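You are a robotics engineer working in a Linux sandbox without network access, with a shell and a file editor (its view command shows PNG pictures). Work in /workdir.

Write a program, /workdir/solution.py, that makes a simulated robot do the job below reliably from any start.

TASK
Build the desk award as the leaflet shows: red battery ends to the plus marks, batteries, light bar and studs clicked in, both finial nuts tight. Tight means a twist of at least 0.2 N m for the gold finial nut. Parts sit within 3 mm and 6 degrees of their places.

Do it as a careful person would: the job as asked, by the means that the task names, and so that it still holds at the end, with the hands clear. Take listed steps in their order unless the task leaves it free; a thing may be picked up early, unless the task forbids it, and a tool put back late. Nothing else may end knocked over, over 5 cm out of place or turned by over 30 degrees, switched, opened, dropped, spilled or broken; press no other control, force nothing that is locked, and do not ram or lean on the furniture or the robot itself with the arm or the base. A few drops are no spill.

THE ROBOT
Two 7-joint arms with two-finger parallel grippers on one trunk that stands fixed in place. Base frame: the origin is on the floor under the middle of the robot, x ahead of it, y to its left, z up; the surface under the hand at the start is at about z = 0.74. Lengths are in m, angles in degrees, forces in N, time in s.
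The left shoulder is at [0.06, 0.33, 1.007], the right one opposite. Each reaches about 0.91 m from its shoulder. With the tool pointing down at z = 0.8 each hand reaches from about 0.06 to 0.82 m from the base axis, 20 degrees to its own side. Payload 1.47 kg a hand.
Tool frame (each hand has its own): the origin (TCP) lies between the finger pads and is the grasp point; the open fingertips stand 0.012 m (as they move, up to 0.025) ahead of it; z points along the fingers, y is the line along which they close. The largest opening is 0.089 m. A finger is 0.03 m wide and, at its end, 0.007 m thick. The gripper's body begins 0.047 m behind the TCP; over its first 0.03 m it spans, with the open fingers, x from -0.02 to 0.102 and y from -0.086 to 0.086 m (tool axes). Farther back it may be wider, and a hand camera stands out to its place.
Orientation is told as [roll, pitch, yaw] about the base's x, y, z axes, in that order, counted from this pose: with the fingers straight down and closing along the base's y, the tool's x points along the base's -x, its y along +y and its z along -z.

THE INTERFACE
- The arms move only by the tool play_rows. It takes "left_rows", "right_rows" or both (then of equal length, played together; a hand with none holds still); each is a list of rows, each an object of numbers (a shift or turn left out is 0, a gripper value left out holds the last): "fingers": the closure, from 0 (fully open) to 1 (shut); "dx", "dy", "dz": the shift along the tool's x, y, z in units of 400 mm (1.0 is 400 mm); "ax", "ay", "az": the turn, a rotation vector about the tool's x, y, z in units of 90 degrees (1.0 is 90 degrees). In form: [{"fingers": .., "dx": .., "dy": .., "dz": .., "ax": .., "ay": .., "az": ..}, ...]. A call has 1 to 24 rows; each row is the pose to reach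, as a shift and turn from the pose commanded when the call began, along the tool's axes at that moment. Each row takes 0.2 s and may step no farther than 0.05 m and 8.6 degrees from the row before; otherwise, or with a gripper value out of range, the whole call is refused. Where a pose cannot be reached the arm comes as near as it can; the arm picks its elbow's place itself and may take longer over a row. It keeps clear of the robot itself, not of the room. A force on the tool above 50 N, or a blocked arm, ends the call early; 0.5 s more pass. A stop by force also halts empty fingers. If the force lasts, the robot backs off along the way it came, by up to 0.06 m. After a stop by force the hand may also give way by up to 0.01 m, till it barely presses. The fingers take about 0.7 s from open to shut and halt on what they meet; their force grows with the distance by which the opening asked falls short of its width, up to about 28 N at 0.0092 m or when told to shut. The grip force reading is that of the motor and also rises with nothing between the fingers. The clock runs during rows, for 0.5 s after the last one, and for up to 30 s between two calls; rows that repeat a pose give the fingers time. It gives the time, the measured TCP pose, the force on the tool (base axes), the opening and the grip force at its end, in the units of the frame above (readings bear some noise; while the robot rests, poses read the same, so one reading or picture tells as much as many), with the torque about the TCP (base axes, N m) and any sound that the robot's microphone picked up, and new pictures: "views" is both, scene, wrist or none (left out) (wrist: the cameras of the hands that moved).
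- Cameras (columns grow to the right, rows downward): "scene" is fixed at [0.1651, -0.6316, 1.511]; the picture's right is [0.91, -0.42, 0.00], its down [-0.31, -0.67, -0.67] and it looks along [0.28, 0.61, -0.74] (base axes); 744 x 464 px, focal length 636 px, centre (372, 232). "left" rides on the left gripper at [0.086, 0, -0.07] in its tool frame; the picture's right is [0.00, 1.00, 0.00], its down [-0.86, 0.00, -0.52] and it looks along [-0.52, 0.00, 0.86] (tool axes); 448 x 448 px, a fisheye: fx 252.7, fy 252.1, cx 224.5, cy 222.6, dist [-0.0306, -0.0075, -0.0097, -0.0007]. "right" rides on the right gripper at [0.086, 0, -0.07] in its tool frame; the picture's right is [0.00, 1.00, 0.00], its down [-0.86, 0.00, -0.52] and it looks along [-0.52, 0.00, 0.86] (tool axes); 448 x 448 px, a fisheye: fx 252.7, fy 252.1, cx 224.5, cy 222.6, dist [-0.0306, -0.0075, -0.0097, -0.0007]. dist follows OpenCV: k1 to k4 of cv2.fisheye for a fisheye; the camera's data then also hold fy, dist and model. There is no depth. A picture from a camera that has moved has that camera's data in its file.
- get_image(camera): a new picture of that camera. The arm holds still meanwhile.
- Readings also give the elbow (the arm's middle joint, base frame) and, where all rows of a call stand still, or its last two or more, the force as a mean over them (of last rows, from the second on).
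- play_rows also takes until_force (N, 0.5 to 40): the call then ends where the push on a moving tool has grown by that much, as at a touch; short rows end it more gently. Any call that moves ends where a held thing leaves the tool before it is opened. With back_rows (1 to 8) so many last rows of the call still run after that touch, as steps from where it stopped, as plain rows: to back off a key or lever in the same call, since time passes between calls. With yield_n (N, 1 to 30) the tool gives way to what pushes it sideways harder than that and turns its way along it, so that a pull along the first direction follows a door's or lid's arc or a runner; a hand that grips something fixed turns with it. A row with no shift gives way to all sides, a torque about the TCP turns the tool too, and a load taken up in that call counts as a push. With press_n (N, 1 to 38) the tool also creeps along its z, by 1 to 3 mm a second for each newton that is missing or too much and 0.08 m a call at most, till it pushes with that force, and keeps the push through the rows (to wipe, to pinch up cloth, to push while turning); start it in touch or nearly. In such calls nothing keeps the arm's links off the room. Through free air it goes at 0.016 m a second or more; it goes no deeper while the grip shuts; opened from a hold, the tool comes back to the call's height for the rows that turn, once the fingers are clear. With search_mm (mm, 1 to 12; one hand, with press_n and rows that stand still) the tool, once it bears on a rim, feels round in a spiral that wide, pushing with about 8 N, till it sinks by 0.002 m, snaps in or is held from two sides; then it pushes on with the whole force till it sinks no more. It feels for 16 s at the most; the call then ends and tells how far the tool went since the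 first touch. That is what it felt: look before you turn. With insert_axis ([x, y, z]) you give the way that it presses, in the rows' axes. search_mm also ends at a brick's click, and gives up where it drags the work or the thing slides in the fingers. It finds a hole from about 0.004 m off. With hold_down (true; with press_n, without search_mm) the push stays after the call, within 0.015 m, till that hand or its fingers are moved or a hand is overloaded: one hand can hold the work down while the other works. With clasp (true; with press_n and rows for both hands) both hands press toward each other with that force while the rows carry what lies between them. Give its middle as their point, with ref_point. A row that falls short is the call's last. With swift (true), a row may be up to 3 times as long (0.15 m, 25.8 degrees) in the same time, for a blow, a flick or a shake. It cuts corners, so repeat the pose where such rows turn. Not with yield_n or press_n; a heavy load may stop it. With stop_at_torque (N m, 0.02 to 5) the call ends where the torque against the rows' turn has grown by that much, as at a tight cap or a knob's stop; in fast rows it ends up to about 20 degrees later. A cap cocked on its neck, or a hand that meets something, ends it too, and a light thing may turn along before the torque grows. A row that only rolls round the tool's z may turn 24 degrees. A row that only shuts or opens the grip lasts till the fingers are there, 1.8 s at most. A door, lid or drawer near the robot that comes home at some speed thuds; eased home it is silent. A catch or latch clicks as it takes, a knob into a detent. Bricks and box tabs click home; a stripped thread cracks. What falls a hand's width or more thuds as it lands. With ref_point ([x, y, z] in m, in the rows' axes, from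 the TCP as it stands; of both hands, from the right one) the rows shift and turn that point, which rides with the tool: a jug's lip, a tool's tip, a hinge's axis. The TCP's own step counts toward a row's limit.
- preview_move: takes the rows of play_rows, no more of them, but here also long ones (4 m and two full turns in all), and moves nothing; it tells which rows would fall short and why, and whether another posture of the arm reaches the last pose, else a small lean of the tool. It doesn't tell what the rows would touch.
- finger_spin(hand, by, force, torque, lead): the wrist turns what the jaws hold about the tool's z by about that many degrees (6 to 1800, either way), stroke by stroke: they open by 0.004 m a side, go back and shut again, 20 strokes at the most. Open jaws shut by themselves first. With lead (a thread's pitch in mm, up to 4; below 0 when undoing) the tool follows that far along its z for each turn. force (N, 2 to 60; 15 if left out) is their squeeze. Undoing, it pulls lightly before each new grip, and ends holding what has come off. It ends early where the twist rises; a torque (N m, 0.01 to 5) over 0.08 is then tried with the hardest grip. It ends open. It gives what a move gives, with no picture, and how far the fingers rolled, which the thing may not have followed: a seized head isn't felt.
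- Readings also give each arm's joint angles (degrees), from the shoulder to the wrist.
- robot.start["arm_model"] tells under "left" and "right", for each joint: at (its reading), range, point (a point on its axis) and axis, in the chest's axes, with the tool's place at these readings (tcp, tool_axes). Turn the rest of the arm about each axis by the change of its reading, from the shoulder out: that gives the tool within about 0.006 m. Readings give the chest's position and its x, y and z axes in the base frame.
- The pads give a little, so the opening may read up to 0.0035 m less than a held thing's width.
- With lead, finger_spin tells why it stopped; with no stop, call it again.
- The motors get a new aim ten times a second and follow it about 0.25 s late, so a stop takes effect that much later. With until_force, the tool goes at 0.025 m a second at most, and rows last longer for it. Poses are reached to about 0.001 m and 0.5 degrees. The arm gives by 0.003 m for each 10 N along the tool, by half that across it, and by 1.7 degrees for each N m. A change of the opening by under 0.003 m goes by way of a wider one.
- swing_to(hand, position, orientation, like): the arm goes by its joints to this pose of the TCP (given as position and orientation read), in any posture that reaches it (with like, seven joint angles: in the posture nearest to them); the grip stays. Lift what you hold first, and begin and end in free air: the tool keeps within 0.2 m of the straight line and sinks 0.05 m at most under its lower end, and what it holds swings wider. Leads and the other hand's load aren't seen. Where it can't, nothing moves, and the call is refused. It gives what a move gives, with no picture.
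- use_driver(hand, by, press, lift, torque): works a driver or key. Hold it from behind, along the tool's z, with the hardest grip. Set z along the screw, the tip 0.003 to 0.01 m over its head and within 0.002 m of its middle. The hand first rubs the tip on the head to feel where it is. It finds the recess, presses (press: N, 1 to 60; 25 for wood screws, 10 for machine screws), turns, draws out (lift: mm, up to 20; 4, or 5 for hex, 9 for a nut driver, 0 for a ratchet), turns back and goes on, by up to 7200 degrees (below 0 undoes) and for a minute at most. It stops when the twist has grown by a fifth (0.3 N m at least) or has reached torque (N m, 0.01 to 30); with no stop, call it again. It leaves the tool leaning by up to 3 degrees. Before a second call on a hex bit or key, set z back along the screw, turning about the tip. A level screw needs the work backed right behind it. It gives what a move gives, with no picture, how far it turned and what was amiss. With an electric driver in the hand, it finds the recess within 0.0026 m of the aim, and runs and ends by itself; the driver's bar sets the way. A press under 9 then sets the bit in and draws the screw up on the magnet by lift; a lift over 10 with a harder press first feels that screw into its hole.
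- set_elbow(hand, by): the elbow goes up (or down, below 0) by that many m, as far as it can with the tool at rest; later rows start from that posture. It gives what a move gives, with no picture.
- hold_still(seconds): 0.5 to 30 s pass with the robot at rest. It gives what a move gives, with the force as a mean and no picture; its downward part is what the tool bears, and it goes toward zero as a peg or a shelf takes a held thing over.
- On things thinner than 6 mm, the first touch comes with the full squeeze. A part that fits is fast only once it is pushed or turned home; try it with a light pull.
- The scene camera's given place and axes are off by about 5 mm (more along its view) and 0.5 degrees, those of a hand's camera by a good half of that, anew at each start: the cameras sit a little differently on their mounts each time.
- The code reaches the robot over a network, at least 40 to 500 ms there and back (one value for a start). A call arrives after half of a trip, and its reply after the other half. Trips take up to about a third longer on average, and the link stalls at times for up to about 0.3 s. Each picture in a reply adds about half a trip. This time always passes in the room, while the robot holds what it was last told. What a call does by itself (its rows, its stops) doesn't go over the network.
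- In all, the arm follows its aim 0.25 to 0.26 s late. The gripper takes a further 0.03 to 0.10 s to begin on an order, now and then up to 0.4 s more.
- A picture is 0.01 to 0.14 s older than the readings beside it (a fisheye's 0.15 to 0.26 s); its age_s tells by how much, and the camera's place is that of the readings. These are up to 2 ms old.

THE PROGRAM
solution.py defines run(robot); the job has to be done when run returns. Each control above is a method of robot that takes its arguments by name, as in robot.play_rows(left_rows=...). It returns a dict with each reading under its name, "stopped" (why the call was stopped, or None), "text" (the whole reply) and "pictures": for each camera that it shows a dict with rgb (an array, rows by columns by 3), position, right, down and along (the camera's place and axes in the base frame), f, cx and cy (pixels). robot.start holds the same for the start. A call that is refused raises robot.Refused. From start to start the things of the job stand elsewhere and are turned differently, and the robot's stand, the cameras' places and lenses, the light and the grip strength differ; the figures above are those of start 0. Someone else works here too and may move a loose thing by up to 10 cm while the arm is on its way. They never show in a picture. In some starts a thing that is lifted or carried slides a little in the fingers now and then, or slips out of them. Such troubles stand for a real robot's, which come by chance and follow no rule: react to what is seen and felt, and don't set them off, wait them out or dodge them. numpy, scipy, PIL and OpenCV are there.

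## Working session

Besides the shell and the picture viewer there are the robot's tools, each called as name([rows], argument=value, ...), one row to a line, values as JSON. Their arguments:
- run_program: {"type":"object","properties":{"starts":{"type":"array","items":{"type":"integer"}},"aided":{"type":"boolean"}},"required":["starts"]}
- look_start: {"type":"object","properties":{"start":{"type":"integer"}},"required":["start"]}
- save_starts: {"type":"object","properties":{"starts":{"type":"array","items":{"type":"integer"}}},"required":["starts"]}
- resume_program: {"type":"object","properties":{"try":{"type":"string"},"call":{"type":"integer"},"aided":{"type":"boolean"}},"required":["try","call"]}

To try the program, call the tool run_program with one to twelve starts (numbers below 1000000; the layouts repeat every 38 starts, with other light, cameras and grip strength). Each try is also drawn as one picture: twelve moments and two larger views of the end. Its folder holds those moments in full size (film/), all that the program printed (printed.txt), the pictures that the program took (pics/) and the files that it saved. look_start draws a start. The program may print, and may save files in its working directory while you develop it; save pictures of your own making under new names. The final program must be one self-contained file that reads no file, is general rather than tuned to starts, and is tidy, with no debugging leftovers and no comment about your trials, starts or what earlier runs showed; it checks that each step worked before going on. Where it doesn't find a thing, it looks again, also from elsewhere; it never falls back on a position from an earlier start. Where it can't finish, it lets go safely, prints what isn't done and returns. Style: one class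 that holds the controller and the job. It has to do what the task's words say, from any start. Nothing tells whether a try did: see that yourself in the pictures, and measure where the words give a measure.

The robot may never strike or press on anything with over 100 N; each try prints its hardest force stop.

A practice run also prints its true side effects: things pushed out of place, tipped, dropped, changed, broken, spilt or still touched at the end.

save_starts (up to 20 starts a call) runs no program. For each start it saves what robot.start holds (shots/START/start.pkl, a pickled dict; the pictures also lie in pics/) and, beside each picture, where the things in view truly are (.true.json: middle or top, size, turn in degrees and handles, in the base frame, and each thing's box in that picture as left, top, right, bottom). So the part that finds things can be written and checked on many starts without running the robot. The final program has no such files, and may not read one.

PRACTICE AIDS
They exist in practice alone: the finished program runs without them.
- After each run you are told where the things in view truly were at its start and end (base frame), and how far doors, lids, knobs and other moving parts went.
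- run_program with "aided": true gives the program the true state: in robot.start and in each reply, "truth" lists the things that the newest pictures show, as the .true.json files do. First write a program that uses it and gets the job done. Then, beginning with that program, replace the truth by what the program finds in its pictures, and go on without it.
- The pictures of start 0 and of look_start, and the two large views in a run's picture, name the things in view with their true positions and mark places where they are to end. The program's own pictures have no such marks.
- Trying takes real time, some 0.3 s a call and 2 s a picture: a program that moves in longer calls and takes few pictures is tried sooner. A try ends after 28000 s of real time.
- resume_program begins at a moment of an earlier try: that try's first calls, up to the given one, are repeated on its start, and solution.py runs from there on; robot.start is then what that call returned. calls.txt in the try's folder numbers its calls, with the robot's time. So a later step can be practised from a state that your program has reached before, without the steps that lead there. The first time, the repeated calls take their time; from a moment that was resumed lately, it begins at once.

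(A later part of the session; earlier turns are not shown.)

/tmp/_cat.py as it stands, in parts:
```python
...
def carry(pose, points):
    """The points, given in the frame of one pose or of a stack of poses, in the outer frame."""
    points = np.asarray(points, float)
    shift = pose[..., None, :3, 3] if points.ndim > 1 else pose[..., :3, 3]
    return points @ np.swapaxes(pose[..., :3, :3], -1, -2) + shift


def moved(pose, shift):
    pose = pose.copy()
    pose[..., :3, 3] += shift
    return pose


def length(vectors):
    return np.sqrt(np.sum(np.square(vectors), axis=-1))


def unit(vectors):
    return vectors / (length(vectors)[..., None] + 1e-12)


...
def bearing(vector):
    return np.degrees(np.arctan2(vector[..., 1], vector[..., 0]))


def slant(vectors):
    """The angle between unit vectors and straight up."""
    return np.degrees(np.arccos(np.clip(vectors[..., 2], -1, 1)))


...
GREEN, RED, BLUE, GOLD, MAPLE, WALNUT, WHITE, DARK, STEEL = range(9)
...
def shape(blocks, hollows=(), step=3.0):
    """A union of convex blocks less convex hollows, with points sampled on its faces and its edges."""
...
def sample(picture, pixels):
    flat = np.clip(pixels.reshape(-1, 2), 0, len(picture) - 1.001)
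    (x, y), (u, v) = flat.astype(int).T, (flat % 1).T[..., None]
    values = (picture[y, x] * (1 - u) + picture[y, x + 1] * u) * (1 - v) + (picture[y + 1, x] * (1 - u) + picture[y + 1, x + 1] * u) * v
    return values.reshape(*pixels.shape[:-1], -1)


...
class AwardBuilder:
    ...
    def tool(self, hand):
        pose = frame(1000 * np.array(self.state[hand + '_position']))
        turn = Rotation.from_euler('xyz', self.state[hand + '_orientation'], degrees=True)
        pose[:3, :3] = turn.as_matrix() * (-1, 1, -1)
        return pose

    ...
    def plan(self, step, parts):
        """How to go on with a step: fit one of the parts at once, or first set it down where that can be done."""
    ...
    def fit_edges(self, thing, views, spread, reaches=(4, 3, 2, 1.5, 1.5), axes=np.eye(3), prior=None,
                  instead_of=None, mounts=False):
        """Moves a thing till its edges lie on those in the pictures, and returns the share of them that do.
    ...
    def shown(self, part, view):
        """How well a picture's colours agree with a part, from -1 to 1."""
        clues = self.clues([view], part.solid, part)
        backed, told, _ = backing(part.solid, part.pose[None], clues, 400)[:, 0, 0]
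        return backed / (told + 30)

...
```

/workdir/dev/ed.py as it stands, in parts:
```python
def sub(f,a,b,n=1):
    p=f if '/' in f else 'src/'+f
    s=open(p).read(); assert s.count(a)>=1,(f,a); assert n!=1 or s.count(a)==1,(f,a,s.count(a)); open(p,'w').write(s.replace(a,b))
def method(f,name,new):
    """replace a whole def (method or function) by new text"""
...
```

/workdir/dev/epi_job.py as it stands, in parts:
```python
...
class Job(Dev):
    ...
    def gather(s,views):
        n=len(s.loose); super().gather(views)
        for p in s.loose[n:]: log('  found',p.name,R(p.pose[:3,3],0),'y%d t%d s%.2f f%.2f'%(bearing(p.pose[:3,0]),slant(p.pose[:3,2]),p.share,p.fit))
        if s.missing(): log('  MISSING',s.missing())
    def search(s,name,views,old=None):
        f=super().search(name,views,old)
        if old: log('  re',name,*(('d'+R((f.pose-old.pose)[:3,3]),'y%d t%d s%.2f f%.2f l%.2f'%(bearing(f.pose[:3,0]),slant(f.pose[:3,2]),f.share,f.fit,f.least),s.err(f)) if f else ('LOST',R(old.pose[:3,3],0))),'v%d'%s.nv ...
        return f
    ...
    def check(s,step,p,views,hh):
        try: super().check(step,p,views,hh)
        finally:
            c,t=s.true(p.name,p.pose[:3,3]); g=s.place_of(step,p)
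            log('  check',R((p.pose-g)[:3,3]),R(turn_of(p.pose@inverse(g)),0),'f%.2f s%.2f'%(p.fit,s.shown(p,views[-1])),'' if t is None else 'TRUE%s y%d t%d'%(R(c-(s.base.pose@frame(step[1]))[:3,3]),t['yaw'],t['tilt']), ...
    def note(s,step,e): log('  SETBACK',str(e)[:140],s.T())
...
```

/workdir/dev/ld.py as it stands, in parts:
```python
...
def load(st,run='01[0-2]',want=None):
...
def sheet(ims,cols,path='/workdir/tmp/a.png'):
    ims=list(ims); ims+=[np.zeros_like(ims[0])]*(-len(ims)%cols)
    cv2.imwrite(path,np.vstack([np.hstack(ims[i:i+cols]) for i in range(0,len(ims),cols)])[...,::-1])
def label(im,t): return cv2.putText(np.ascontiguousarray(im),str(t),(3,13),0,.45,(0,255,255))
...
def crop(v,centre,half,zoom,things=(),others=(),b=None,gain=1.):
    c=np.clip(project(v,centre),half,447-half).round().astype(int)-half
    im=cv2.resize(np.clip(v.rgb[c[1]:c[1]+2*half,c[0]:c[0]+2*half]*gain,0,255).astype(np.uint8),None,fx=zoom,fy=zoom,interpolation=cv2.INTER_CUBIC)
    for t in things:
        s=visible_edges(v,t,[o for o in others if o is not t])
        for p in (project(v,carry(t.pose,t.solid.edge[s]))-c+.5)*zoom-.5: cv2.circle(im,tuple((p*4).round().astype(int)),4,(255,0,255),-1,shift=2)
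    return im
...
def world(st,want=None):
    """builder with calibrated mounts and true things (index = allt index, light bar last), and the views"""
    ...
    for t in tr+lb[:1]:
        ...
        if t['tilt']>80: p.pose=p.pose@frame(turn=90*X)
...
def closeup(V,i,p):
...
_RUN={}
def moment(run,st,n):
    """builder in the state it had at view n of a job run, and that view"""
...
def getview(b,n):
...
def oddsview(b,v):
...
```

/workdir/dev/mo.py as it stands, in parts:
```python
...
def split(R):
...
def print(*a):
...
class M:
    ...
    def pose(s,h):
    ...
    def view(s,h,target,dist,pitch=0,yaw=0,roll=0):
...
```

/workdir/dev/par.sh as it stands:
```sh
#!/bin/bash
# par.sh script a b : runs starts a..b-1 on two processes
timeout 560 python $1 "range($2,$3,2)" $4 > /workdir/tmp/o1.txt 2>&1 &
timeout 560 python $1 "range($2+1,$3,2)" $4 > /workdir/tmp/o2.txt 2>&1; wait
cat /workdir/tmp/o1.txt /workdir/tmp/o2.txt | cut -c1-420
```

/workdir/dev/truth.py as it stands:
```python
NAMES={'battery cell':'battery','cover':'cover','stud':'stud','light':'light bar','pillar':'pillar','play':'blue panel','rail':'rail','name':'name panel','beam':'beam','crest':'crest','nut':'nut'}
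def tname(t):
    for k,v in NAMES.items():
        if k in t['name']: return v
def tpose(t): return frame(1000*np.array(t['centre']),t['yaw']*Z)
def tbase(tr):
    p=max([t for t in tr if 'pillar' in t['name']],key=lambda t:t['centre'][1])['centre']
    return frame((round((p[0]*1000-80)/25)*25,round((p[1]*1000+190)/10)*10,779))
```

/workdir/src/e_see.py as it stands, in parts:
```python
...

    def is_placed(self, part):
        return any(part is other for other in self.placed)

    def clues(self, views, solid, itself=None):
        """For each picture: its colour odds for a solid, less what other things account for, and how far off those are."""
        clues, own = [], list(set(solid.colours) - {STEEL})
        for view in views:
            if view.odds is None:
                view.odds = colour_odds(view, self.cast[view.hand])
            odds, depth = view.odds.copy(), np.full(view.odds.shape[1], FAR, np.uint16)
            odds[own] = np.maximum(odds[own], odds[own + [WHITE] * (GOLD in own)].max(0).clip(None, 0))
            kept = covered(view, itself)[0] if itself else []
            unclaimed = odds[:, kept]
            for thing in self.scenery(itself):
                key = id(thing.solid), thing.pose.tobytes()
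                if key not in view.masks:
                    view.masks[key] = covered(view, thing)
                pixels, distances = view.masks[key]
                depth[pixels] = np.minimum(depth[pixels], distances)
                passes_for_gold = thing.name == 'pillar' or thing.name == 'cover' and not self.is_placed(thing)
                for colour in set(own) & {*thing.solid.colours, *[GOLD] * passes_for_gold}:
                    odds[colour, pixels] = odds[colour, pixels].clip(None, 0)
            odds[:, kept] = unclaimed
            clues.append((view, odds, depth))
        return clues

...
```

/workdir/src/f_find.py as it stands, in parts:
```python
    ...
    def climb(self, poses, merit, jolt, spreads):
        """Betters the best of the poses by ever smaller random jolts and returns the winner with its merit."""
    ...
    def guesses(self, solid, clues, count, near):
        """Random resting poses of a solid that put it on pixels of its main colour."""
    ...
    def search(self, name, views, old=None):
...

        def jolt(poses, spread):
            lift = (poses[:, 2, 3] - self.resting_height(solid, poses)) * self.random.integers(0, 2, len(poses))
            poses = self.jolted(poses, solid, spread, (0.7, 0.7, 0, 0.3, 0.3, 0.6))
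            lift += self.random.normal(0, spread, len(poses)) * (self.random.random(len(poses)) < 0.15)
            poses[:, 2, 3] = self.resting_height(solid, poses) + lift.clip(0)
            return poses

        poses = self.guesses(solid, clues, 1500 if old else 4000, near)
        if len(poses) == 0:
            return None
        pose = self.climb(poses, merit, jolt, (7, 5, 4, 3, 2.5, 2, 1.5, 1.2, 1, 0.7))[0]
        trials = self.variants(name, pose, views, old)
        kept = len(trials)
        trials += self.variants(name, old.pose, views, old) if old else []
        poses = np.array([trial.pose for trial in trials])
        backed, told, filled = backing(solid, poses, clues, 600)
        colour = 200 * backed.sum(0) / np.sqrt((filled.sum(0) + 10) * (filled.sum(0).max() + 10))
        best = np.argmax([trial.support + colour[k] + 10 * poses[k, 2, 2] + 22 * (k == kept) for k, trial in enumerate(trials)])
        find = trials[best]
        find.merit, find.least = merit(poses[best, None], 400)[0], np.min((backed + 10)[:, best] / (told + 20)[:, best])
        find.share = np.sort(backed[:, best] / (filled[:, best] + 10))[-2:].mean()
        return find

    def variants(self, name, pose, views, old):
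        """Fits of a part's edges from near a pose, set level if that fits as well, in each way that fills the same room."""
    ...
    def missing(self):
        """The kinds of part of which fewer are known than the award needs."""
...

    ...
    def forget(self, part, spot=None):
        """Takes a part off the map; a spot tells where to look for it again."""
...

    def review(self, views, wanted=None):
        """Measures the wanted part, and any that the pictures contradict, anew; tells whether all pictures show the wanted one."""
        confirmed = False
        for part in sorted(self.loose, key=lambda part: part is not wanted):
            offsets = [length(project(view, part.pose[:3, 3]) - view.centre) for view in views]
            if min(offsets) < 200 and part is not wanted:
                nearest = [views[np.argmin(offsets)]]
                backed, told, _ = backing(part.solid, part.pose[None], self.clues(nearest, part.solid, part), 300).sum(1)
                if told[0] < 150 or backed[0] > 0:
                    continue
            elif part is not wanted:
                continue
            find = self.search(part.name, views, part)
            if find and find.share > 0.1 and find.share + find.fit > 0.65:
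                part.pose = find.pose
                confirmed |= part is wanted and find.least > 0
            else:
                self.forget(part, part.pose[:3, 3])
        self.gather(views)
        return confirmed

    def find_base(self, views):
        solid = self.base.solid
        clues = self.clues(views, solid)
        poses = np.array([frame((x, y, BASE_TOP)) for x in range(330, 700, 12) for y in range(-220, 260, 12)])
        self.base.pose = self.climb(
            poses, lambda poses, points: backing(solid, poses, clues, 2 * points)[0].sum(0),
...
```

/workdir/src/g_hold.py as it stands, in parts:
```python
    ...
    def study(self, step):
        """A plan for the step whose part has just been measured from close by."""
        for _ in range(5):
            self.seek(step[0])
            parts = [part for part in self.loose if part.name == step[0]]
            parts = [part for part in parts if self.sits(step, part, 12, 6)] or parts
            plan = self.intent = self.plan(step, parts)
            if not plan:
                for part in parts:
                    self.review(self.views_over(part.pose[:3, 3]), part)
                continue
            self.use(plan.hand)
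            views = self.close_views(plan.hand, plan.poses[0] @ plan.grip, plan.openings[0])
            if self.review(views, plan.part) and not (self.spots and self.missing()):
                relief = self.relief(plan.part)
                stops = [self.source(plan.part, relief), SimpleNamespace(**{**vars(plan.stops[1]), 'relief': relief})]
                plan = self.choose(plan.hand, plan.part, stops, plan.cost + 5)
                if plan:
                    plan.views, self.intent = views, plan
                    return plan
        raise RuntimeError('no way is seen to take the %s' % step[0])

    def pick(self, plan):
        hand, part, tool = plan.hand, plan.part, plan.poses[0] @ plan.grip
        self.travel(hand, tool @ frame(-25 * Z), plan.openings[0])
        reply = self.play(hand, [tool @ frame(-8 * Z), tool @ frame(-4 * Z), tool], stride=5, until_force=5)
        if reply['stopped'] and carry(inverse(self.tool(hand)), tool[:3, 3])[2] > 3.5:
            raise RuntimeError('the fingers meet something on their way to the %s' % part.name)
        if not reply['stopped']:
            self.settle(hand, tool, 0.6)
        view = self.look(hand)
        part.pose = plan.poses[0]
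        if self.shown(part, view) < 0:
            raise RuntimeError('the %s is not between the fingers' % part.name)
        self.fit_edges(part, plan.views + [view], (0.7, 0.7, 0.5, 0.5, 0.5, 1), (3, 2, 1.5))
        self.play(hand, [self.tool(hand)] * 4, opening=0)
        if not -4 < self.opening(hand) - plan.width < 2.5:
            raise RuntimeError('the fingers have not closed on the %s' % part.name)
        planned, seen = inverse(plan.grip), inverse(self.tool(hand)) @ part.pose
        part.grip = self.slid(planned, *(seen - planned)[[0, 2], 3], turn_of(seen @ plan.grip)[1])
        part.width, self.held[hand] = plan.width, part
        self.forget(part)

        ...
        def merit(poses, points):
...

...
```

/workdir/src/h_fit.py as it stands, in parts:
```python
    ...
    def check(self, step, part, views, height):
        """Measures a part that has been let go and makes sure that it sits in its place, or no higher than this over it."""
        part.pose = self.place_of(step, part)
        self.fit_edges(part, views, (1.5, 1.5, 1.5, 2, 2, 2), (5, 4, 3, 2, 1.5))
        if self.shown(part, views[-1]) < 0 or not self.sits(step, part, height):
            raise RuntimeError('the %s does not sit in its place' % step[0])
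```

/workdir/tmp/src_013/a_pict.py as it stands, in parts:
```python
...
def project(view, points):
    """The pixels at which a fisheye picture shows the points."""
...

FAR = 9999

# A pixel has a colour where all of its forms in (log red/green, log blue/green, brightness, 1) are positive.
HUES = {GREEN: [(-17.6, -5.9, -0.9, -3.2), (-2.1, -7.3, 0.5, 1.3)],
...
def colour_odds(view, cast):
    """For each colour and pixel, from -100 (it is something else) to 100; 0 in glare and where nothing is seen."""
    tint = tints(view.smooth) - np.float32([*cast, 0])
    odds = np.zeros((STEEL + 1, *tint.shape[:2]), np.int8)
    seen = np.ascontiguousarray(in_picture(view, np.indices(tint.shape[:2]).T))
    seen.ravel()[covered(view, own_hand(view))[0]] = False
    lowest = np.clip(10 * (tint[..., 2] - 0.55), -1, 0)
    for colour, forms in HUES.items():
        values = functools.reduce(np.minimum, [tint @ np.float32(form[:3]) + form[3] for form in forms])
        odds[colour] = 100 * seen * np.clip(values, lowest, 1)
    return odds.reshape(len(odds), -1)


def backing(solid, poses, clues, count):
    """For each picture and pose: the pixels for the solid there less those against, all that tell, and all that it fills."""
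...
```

View /workdir/tmp/a.png

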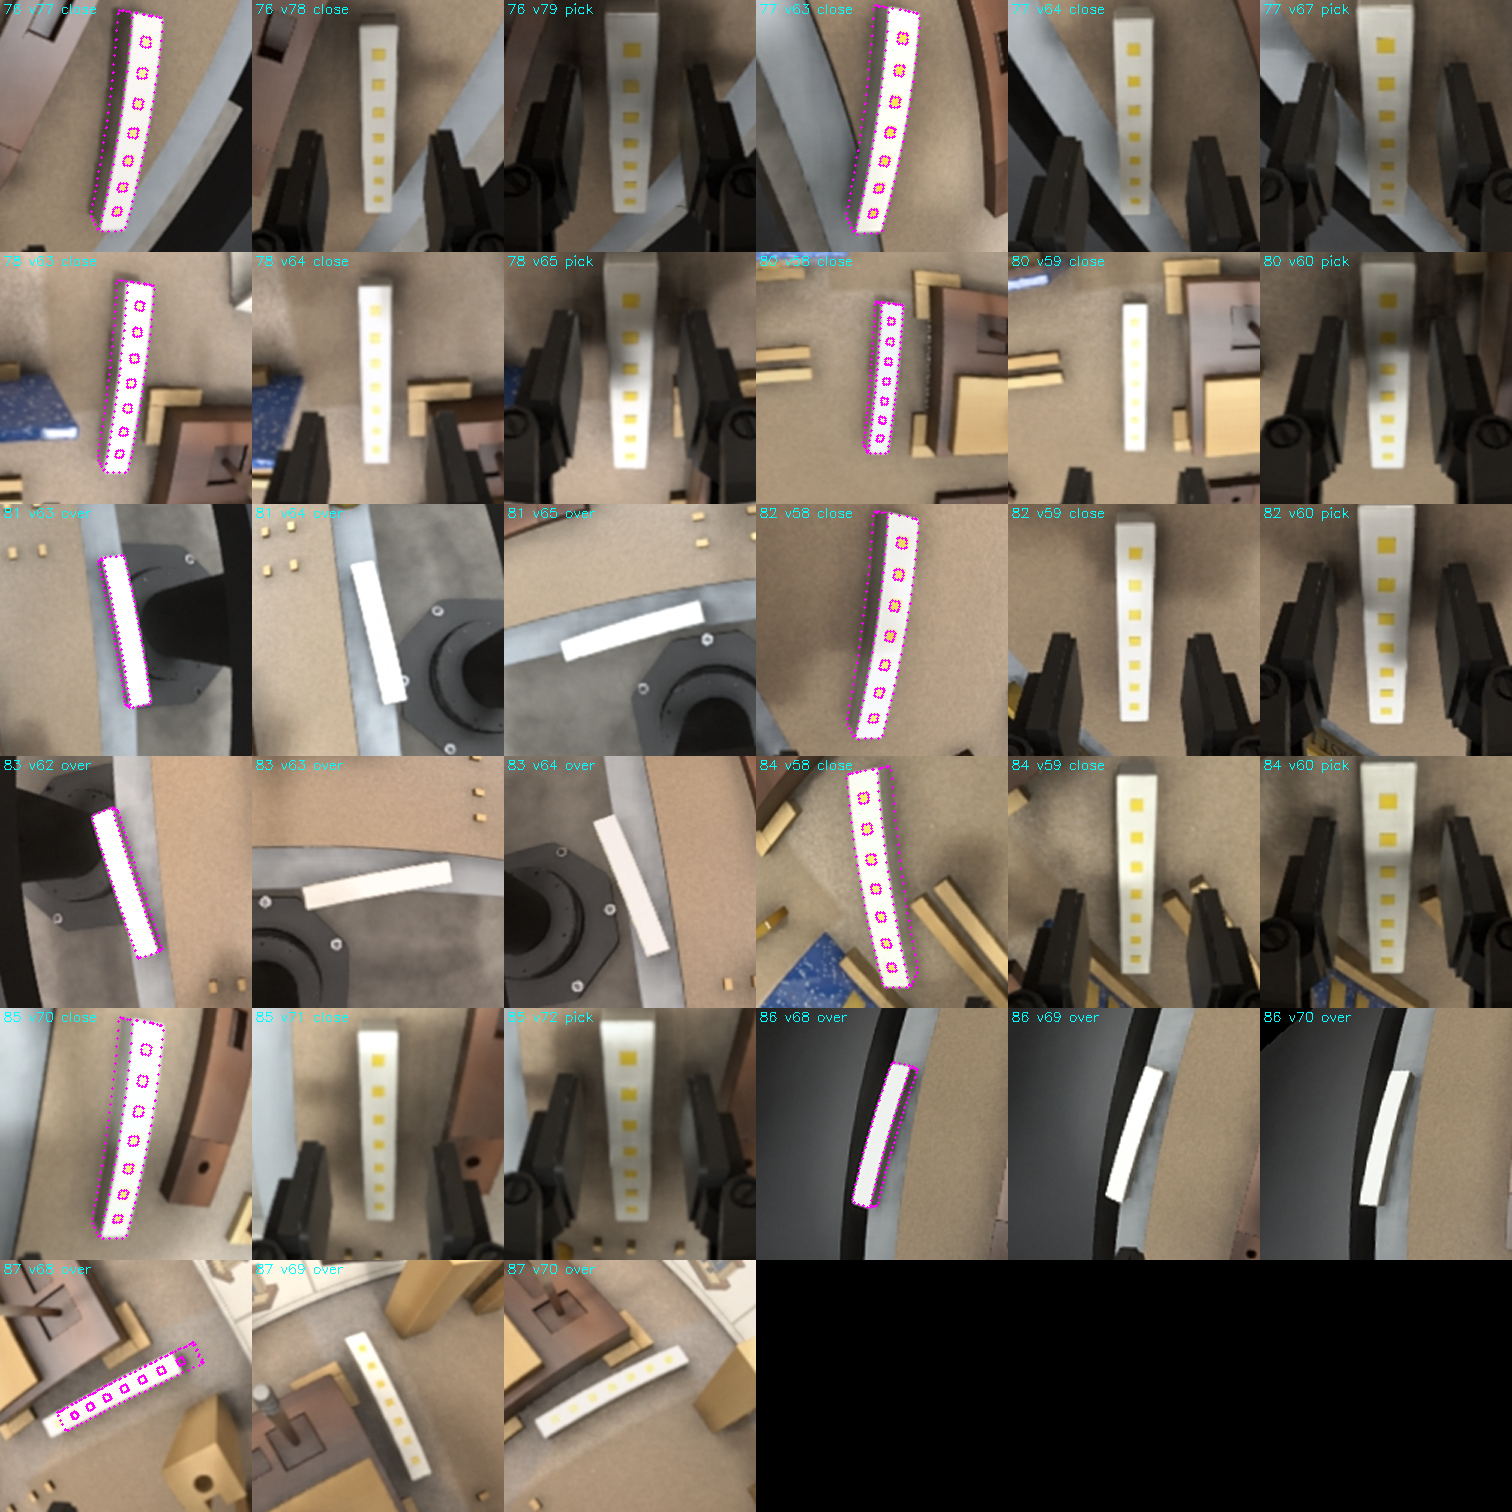

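```bash
cd /workdir; cat dev/ed.py; python - <<'E'
exec(open('dev/ed.py').read())
sub('src/a_pict.py','''        odds[colour] = 100 * seen * np.clip(values, lowest, 1)
''','''        odds[colour] = 100 * seen * np.clip(values, lowest, 1)
    maybe_shaded_white = (length(tint[..., :2] - (-0.11, 0.11)) < 0.115) & (tint[..., 2] > -0.6)
    odds[WHITE, maybe_shaded_white & (odds[WHITE] < 0)] = 0
''')
E
cat > dev/t_shown.py <<'E'
exec(open('/workdir/dev/ld.py').read())
import re
R=[]
rng=np.random.default_rng(1)
for st in eval(sys.argv[1]):
    b,v=moment(15,st,20); V,W=list(_RUN.values())[0]
    seen=set()
    for n in range(len(V)):
        if V[n]['tag']!='pick' : continue
        b,v=moment(15,st,n)
        p=min(b.loose,key=lambda p:length(p.pose[:3,3]-v.tool[:3,3]))
        if (p.name,len(b.placed)) in seen: continue
        seen.add((p.name,len(b.placed)))
        true=p.pose.copy()
        for k in range(4):
            for U in ([v],[getview(b,n-1)]):
                a=rng.uniform(0,6.28); d=0 if k==0 else rng.uniform(20,100)
                p.pose=moved(true,d*np.array([np.cos(a),np.sin(a),0]))
                s=b.shown(p,U[0]); b.fit_edges(p,U,(.7,.7,.5,.5,.5,1),(3,2,1.5))
                R.append((st,n,p.name,d,s,p.fit,U[0] is v))
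pickle.dump(R,open('/workdir/tmp/shown%d.pkl'%eval(sys.argv[1])[0],'wb'))
E
dev/par.sh dev/t_shown.py 76 88
python - <<'E'
import pickle,numpy as np
R=pickle.load(open('/workdir/tmp/shown76.pkl','rb'))+pickle.load(open('/workdir/tmp/shown77.pkl','rb'))
for n in dict.fromkeys(r[2] for r in R):
  for pk in (True,False):
    T=np.array([r[4:6] for r in R if r[2]==n and r[3]==0 and r[6]==pk]); F=np.array([r[4:6] for r in R if r[2]==n and r[3]>0 and r[6]==pk])
    print('%-10s'%n,'pick ' if pk else 'hover',len(T),'true s',np.sort(T[:,0])[:3].round(2),'f',np.sort(T[:,1])[:3].round(2),'| false s',np.sort(F[:,0])[-3:].round(2),'f',np.sort(F[:,1])[-3:].round(2))
E
```

```text
def sub(f,a,b,n=1):
    p=f if '/' in f else 'src/'+f
    s=open(p).read(); assert s.count(a)>=1,(f,a); assert n!=1 or s.count(a)==1,(f,a,s.count(a)); open(p,'w').write(s.replace(a,b))
def method(f,name,new):
    """replace a whole def (method or function) by new text"""
    import re
    p=f if '/' in f else 'src/'+f
    s=open(p).read(); m=re.search(r'^( *)(@staticmethod\n *)?def %s\('%name,s,re.M); assert m,(f,name)
    ind=len(m.group(1)); rest=s[m.end():]
    e=re.search(r'\n\n+(?= {0,%d}\S)'%ind,rest)
    end=m.end()+e.start()+1 if e else len(s)
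    open(p,'w').write(s[:m.start()]+new.lstrip('\n').rstrip()+'\n'+s[end:] if new.strip() else s[:m.start()]+s[end:].lstrip('\n'))
battery    pick  36 true s [0.82 0.84 0.85] f [0.45 0.49 0.51] | false s [0.   0.   0.23] f [0.22 0.25 0.31]
battery    hover 36 true s [0.71 0.87 0.87] f [0.56 0.66 0.66] | false s [0.   0.   0.22] f [0.2  0.23 0.28]
cover      pick  12 true s [0.1  0.98 0.98] f [0.13 0.59 0.65] | false s [0.87 0.87 1.  ] f [0.19 0.21 0.35]
cover      hover 12 true s [0.08 0.95 0.97] f [0.13 0.69 0.69] | false s [0.56 0.66 0.72] f [0.2  0.21 0.25]
stud       pick  35 true s [0.2 0.6 0.7] f [0.43 0.45 0.49] | false s [0.   0.32 0.86] f [0.2  0.21 0.87]
stud       hover 35 true s [0.79 0.8  0.81] f [0.71 0.73 0.82] | false s [0.31 0.55 0.78] f [0.18 0.28 0.34]
light bar  pick  7 true s [0.28 0.6  0.79] f [0.81 0.83 0.86] | false s [-0.75 -0.65  0.  ] f [0.16 0.19 0.25]
light bar  hover 7 true s [0.74 0.89 0.9 ] f [0.89 0.92 0.93] | false s [-0.86 -0.79 -0.75] f [0.16 0.17 0.23]
pillar     pick  4 true s [0.96 0.97 0.98] f [0.63 0.75 0.76] | false s [0.08 0.36 0.57] f [0.19 0.21 0.3 ]
pillar     hover 4 true s [0.96 0.96 0.97] f [0.71 0.76 0.79] | false s [0.1  0.3  0.64] f [0.24 0.25 0.27]
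blue panel pick  2 true s [0.92 0.93] f [0.51 0.51] | false s [-0.99 -0.98 -0.2 ] f [0.17 0.18 0.28]
blue panel hover 2 true s [0.93 0.94] f [0.54 0.65] | false s [-0.99 -0.99 -0.99] f [0.06 0.09 0.14]
rail       pick  2 true s [0.97 0.99] f [0.64 0.67] | false s [-0.99 -0.99 -0.1 ] f [0.03 0.04 0.12]
rail       hover 2 true s [0.98 0.99] f [0.57 0.69] | false s [-0.92 -0.24  0.11] f [0.07 0.11 0.2 ]
name panel pick  2 true s [0.92 0.97] f [0.65 0.79] | false s [-0.99 -0.96 -0.86] f [0.1  0.21 0.21]
name panel hover 2 true s [0.88 0.96] f [0.54 0.63] | false s [-0.98 -0.98 -0.93] f [0.01 0.02 0.03]
beam       pick  2 true s [0.91 1.  ] f [0.73 0.77] | false s [-0.64 -0.53  0.22] f [0.05 0.09 0.25]
beam       hover 2 true s [0.97 1.  ] f [0.72 0.74] | false s [-0.36 -0.11  0.81] f [0.11 0.26 0.36]
crest      pick  2 true s [0.97 0.98] f [0.61 0.72] | false s [-0.88 -0.85 -0.7 ] f [0.03 0.11 0.12]
crest      hover 2 true s [0.95 0.96] f [0.72 0.82] | false s [-0.98 -0.67 -0.06] f [0.03 0.05 0.36]
nut        pick  4 true s [0.94 0.96 0.98] f [0.36 0.59 0.65] | false s [0. 0. 0.] f [0.09 0.13 0.83]
nut        hover 4 true s [0.94 0.96 0.96] f [0.64 0.71 0.83] | false s [0. 0. 0.] f [0.06 0.1  0.12]
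```

```bash
cd /workdir; for r in 013 014 015; do cat runs/${r}_start*/log.txt; done | awk '/^STEP/{st=$2; if($2=="light"||$2=="blue"||$2=="name") st=$2} /  check/{print st,$2,$3,$4,$5,$6}' | awk '{k=$1; n[k]++; f=substr($4,2)+0; s=substr($5,2)+0; F[k]=F[k]" "f"/"s} END{for(k in n) print k,n[k],F[k]}' | python -c "
import sys
for l in sys.stdin:
    w=l.split(); v=sorted([tuple(map(float,x.split('/'))) for x in w[2:]],key=lambda p:p[0]+.2*p[1]); print(w[0],w[1],v[:5])"; grep -h "check" runs/015_start{78,82}/log.txt | cut -c1-130
```

```text
light 8 [(0.9, -0.53), (0.88, -0.18), (0.88, 0.24), (0.89, 0.26), (0.96, 0.21)]
battery 44 [(0.44, 0.74), (0.45, 0.82), (0.47, 0.76), (0.48, 0.85), (0.5, 0.82)]
pillar 6 [(0.73, 0.89), (0.81, 0.75), (0.8, 0.84), (0.81, 0.86), (0.81, 0.88)]
nut 4 [(0.69, 0.89), (0.76, 0.93), (0.77, 0.94), (0.78, 0.94)]
crest 2 [(0.66, 0.92), (0.73, 0.95)]
beam 2 [(0.7, 0.97), (0.74, 0.98)]
rail 3 [(0.62, 0.22), (0.5, 0.92), (0.62, 0.75)]
stud 39 [(0.74, 0.68), (0.73, 0.79), (0.75, 0.71), (0.75, 0.71), (0.75, 0.71)]
name 3 [(0.66, -0.88), (0.62, 0.93), (0.65, 0.93)]
cover 13 [(0.74, 0.98), (0.75, 0.96), (0.76, 0.98), (0.77, 0.97), (0.77, 0.99)]
blue 3 [(0.55, 0.67), (0.64, 0.61), (0.82, 0.51)]
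  check [0.3,0.7,1.0] [-1.0,0.0,-0.0] f0.65 s0.74 TRUE[1.0,0.4,1.5] y-90 t2 v22
  check [0.2,1.1,1.4] [-1.0,-0.0,-0.0] f0.57 s0.75 TRUE[0.9,0.4,1.5] y-91 t7 v28
  check [-0.1,0.0,1.1] [-1.0,0.0,0.0] f0.59 s0.82 TRUE[1.1,0.4,0.5] y-91 t11 v34
  check [1.2,0.7,-0.5] [0.0,0.0,0.0] f0.77 s0.97 TRUE[2.0,-0.6,-0.5] y-90 t0 v45
  check [-1.6,-0.7,0.4] [1.0,-0.0,0.0] f0.76 s0.77 TRUE[1.0,0.4,0.5] y-17 t0 v51
  check [-1.8,-1.1,0.5] [0.0,0.0,-0.0] f0.87 s0.78 TRUE[0.9,0.4,0.5] y125 t0 v57
  check [-0.9,-0.6,0.4] [-0.0,-1.0,0.0] f0.75 s0.71 TRUE[1.1,0.4,0.5] y54 t0 v63
  check [0.7,1.4,1.5] [0.0,-2.0,0.0] f0.90 s-0.53  v69
  check [-0.1,-0.3,1.3] [-0.0,-0.0,-0.0] f0.96 s0.21  v138
  check [0.2,-0.5,0.0] [0.0,-0.0,0.0] f0.88 s0.24  v139
  check [-1.0,-0.2,-0.0] [-0.0,-0.0,-0.0] f0.81 s0.88 TRUE[0.9,0.5,0.0] y-90 t0 v145
  check [-0.6,0.2,-0.6] [-0.0,-0.0,-0.0] f0.80 s0.84 TRUE[1.1,0.5,0.0] y90 t0 v151
  check [0.3,0.5,0.6] [1.0,-0.0,0.0] f0.55 s0.67 TRUE[1.0,-0.5,0.5] y-90 t0 v157
  check [1.2,0.1,-0.2] [0.0,0.0,-0.0] f0.50 s0.92 TRUE[2.0,-0.5,0.5] y-90 t0 v163
  check [0.3,0.3,0.7] [-0.0,-1.0,-0.0] f0.62 s0.93 TRUE[1.0,-0.5,-0.5] y90 t0 v169
  check [0.7,0.0,-0.4] [-0.0,0.0,1.0] f0.70 s0.97 TRUE[2.0,1.5,0.0] y-90 t0 v175
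  check [0.7,-1.4,0.6] [0.0,0.0,-1.0] f0.66 s0.92 TRUE[2.0,-0.5,-0.5] y90 t0 v181
  check [-0.6,-0.5,-0.1] [0.0,-0.0,0.0] f0.78 s0.94 TRUE[0.9,0.5,0.0] y116 t0 v187
  check [0.5,-0.6,0.1] [0.0,-0.0,0.0] f0.76 s0.93 TRUE[1.1,0.5,0.0] y-128 t0 v193
  check [0.2,-0.3,1.3] [-1.0,-0.0,-1.0] f0.47 s0.76 TRUE[-0.9,1.1,2.5] y-90 t9 v22
  check [0.9,-0.4,1.7] [-1.0,-0.0,-0.0] f0.50 s0.82 TRUE[0.2,1.1,1.5] y-90 t3 v28
  check [0.3,0.1,0.5] [-0.0,-0.0,1.0] f0.44 s0.74 TRUE[0.1,1.1,1.5] y-90 t11 v34
  check [-1.2,-0.1,-0.1] [-0.0,1.0,-0.0] f0.83 s0.99 TRUE[0.1,0.1,0.5] y-90 t0 v40
  check [-0.1,-0.4,0.5] [-0.0,-1.0,0.0] f0.81 s0.80 TRUE[-0.9,0.1,0.5] y126 t0 v46
  check [0.0,-0.2,0.4] [-1.0,-1.0,0.0] f0.89 s0.82 TRUE[-0.8,0.1,0.5] y54 t0 v52
  check [0.6,-1.1,0.5] [-0.0,0.0,0.0] f0.87 s0.81 TRUE[-0.9,0.1,0.5] y-18 t0 v58
  check [-1.0,0.6,0.6] [1.0,-0.0,-0.0] f0.88 s-0.18  v70
  check [-1.2,-0.2,1.6] [-0.0,0.0,-0.0] f0.90 s0.69  v84
  check [-0.8,-0.2,0.1] [0.0,-1.0,-0.0] f0.89 s0.26  v85
  check [-0.9,-1.0,-0.5] [0.0,-1.0,-0.0] f0.73 s0.89 TRUE[0.2,0.0,0.0] y-90 t0 v91
  check [-0.5,-0.8,-0.3] [0.0,-0.0,-0.0] f0.81 s0.86 TRUE[0.1,0.0,0.0] y90 t0 v97
  check [-0.5,0.0,0.4] [0.0,-1.0,0.0] f0.64 s0.61 TRUE[0.1,1.0,0.5] y-90 t0 v103
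  check [0.4,-0.1,-0.1] [-0.0,0.0,-0.0] f0.62 s0.75 TRUE[1.1,-1.0,0.5] y-90 t0 v109
  check [-0.7,-0.2,1.1] [1.0,-1.0,0.0] f0.65 s0.93 TRUE[0.1,-1.0,-0.5] y-90 t1 v116
  check [-0.6,0.1,0.1] [-0.0,0.0,-0.0] f0.74 s0.98 TRUE[0.1,1.0,0.0] y-90 t0 v122
  check [1.4,-1.8,0.2] [0.0,-0.0,-1.0] f0.73 s0.95 TRUE[0.1,-1.0,-0.5] y90 t0 v128
  check [1.3,-0.7,0.3] [0.0,-0.0,1.0] f0.69 s0.89 TRUE[0.2,1.0,0.0] y-46 t0 v134
  check [0.7,-1.1,0.4] [-0.0,-0.0,0.0] f0.77 s0.94 TRUE[0.1,1.0,0.0] y57 t0 v140
```

```bash
cd /workdir; python - <<'E'
exec(open('dev/ed.py').read())
sub('f_find.py','''        poses = self.guesses(solid, clues, 1500 if old else 4000, near)
        if len(poses) == 0:
            return None
        pose = self.climb(poses, merit, jolt, (7, 5, 4, 3, 2.5, 2, 1.5, 1.2, 1, 0.7))[0]
        trials = self.variants(name, pose, views, old)
        kept = len(trials)
        trials += self.variants(name, old.pose, views, old) if old else []
        poses = np.array([trial.pose for trial in trials])
        backed, told, filled = backing(solid, poses, clues, 600)
        colour = 200 * backed.sum(0) / np.sqrt((filled.sum(0) + 10) * (filled.sum(0).max() + 10))
        best = np.argmax([trial.support + colour[k] + 10 * poses[k, 2, 2] + 22 * (k == kept) for k, trial in enumerate(trials)])
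        find = trials[best]
        find.merit, find.least = merit(poses[best, None], 400)[0], np.min((backed + 10)[:, best] / (told + 20)[:, best])
        find.share = np.sort(backed[:, best] / (filled[:, best] + 10))[-2:].mean()
        return find
''','''        starts, poses = [old.pose] if old else [], self.guesses(solid, clues, 1500 if old else 4000, near)
        if len(poses):
            starts.append(self.climb(poses, merit, jolt, (7, 5, 4, 3, 2.5, 2, 1.5, 1.2, 1, 0.7))[0])
        trials = [trial for start in starts for trial in self.variants(name, start, views, old)]
        if not trials:
            return None
        poses = np.array([trial.pose for trial in trials])
        backed, _, filled = backing(solid, poses, clues, 600)
        scores = 200 * backed.sum(0) / np.sqrt((filled.sum(0) + 10) * (filled.sum(0).max() + 10)) + 10 * poses[:, 2, 2]
        scores[0] += 22 * bool(old)
        best = np.argmax(scores + [trial.support for trial in trials])
        find = trials[best]
        find.merit, find.share = merit(poses[best, None], 400)[0], np.sort(backed[:, best] / (filled[:, best] + 10))[-2:].mean()
        return find
''')
method('f_find.py','review','''
    def review(self, views, wanted=None):
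        """Measures the wanted part, and any that the pictures contradict, anew, and looks for missing ones."""
        for part in sorted(self.loose, key=lambda part: part is not wanted):
            if part is not wanted:
                offsets = [length(project(view, part.pose[:3, 3]) - view.centre) for view in views]
                backed, told = self.colours_for(part, views[np.argmin(offsets)]) if min(offsets) < 200 else (0, 0)
                if told < 150 or backed > 0:
                    continue
            find = self.search(part.name, views, part)
            if find and find.share > -0.1 and find.fit > 0.3 and find.share + find.fit > 0.65:
                part.pose = find.pose
            else:
                self.forget(part, part.pose[:3, 3])
        self.gather(views)

    def colours_for(self, part, view):
        """The pixels of a picture that speak for a part less those against it, and all that tell anything."""
        return backing(part.solid, part.pose[None], self.clues([view], part.solid, part), 400)[:2, 0, 0]

    def shows(self, view, part):
        """Whether a picture's edges and colours bear out that a part is where it is thought to be."""
        backed, told = self.colours_for(part, view)
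        trial = SimpleNamespace(solid=part.solid, pose=part.pose)
        return self.fit_edges(trial, [view], FIRM, (3, 2, 1.5), instead_of=part) + 0.25 * backed / (told + 30) > 0.5
''')
method('g_hold.py','shown','')
sub('g_hold.py','''            if self.review(views, plan.part) and not (self.spots and self.missing()):
''','''            self.review(views, plan.part)
            if self.is_among(plan.part, self.loose) and self.shows(views[-1], plan.part) and not (self.spots and self.missing()):
''')
sub('g_hold.py','if self.shown(part, view) < 0:','if not self.shows(view, part):')
sub('g_hold.py','(0.7, 0.7, 0.5, 0.5, 0.5, 1)','FIRM')
sub('h_fit.py','if self.shown(part, views[-1]) < 0 or not','if not self.shows(views[-1], part) or not')
method('e_see.py','is_placed','''
    @staticmethod
    def is_among(part, parts):
        return any(part is other for other in parts)
''')
sub('e_see.py','self.is_placed(thing)','self.is_among(thing, self.placed)')
sub('a_pict.py','FAR = 9999\n','FAR = 9999\nFIRM = (0.7, 0.7, 0.5, 0.5, 0.5, 1)\n')
sub('dev/epi_job.py',"'y%d t%d s%.2f f%.2f l%.2f'%(bearing(f.pose[:3,0]),slant(f.pose[:3,2]),f.share,f.fit,f.least)","'y%d t%d s%.2f f%.2f'%(bearing(f.pose[:3,0]),slant(f.pose[:3,2]),f.share,f.fit)")
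sub('dev/epi_job.py',"'f%.2f s%.2f'%(p.fit,s.shown(p,views[-1]))","'f%.2f s%.2f'%(p.fit,(lambda b,t:b/(t+30))(*s.colours_for(p,views[-1])))")
E
grep -n "is_placed\|shown(" src/*.py dev/epi_job.py | head
cat > dev/t_lb2.py <<'E'
exec(open('/workdir/dev/ld.py').read())
ims=[]
for st in eval(sys.argv[1]):
    b,v=moment(15,st,16); V=list(_RUN.values())[0][0]
    U=[getview(b,n) for n in range(len(V)) if n<17 and V[n]['tag'] in('survey','base')]
    b.loose=[p for p in b.loose if p.name!='light bar']
    for k in range(3):
        f=b.search('light bar',U); print(st,len(U),f.pose[:3,3].round(),'t%.0f s%.2f f%.2f m%.1f'%(slant(f.pose[:3,2]),f.share,f.fit,f.merit))
    L=[p for w in list(_RUN.values())[0][1] for n,p in w['loose'] if n=='light bar']
    c=L[0][:3,3] if L else f.pose[:3,3]
    print('later',c.round())
    U.sort(key=lambda v:length(project(v,c)-v.centre))
    for v in U[:3]: ims+=[label(crop(v,c,84,1.5,[f]),st),crop(oddsview(b,v),c,84,1.5)]
sheet(ims,6)
E
timeout 300 python dev/t_lb2.py "(79,81,87)"
```

```text
79 16 [ 438. -277.  751.] t59 s0.81 f0.02 m32.9
79 16 [237. 159. 757.] t90 s0.97 f0.81 m35.7
79 16 [237. 159. 757.] t90 s0.97 f0.81 m35.7
later [204.  20. 752.]
81 16 [292.  14. 748.] t90 s0.94 f0.84 m49.6
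81 16 [292.  14. 748.] t0 s0.78 f0.44 m45.4
81 16 [292.  14. 748.] t90 s0.94 f0.84 m49.6
later [291.  14. 747.]
87 16 [ 552. -210.  757.] t90 s0.77 f0.61 m36.0
87 16 [ 552. -210.  757.] t0 s0.76 f0.74 m44.3
87 16 [ 552. -210.  757.] t0 s0.78 f0.74 m42.8
later [ 566. -211.  757.]
```

View /workdir/tmp/a.png

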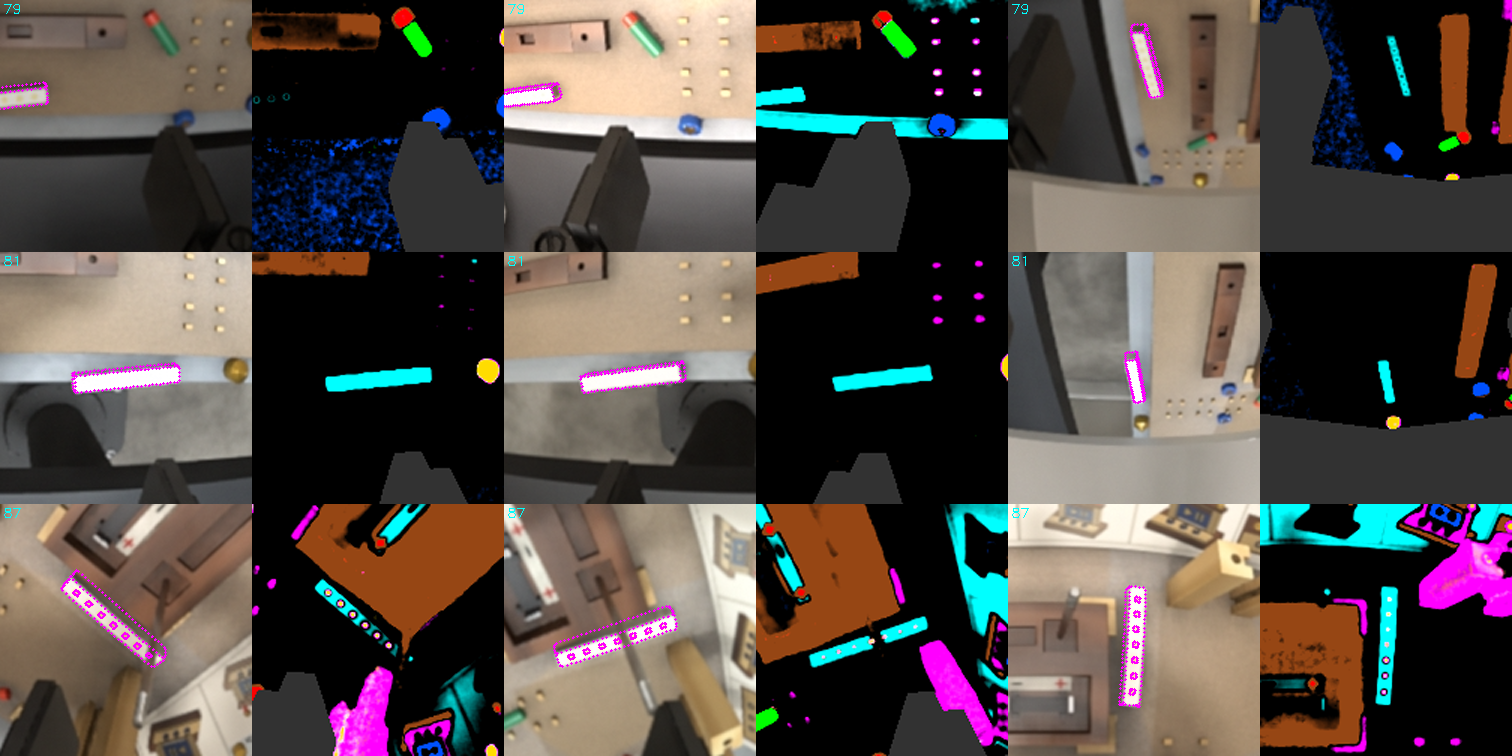

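```bash
cd /workdir; python - <<'E'
import pickle,numpy as np,cv2
F=pickle.load(open('tmp/faces.pkl','rb'))
print(type(F),len(F))
try:
    print([np.shape(x) for x in (F[:3] if isinstance(F,list) else list(F.values())[:3])])
except Exception as e: print(e)
E
grep -n "faces.pkl" -r dev | head -3
cat > dev/t_face.py <<'E'
exec(open('/workdir/dev/ld.py').read())
ims=[]
for st in (40,42,44,50,52,57):
    b,V=world(st)
    i,t=[(i,t) for i,t in enumerate(b.loose) if t.name=='name panel'][0]
    U=closeup(V,i,t); f=b.search('name panel',U,t)
    for side in (-1,1):
        n=f.pose[:3,1]*side
        v=max(V,key=lambda v:(unit(v.pose[:3,3]-f.pose[:3,3])@n)/length(v.pose[:3,3]-f.pose[:3,3])*(length(project(v,f.pose[:3,3])-v.centre)<190))
        xs,zs=np.meshgrid(np.arange(-70,70,.2)*-side,np.arange(12,-12,-.2))
        P=carry(f.pose,np.stack([xs,xs*0+3*side,zs],-1).reshape(-1,3))
        im=sample(v.rgb.astype(np.float32),project(v,P)).reshape(*xs.shape,3); im=(im*200/np.percentile(im,90)).clip(0,255).astype(np.uint8)
        im[::15,::25]=(255,0,255); im[:,350]=(0,255,255)
        ims.append(label(im,'%d s%d t%d c%.2f'%(st,side,slant(f.pose[:3,2]),unit(v.pose[:3,3]-f.pose[:3,3])@n)))
sheet(ims,2)
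E
timeout 300 python dev/t_face.py
```

```text
<class 'dict'> 4
setting an array element with a sequence. The requested array has an inhomogeneous shape after 3 dimensions. The detected shape was (2, 336, 600) + inhomogeneous part.
```

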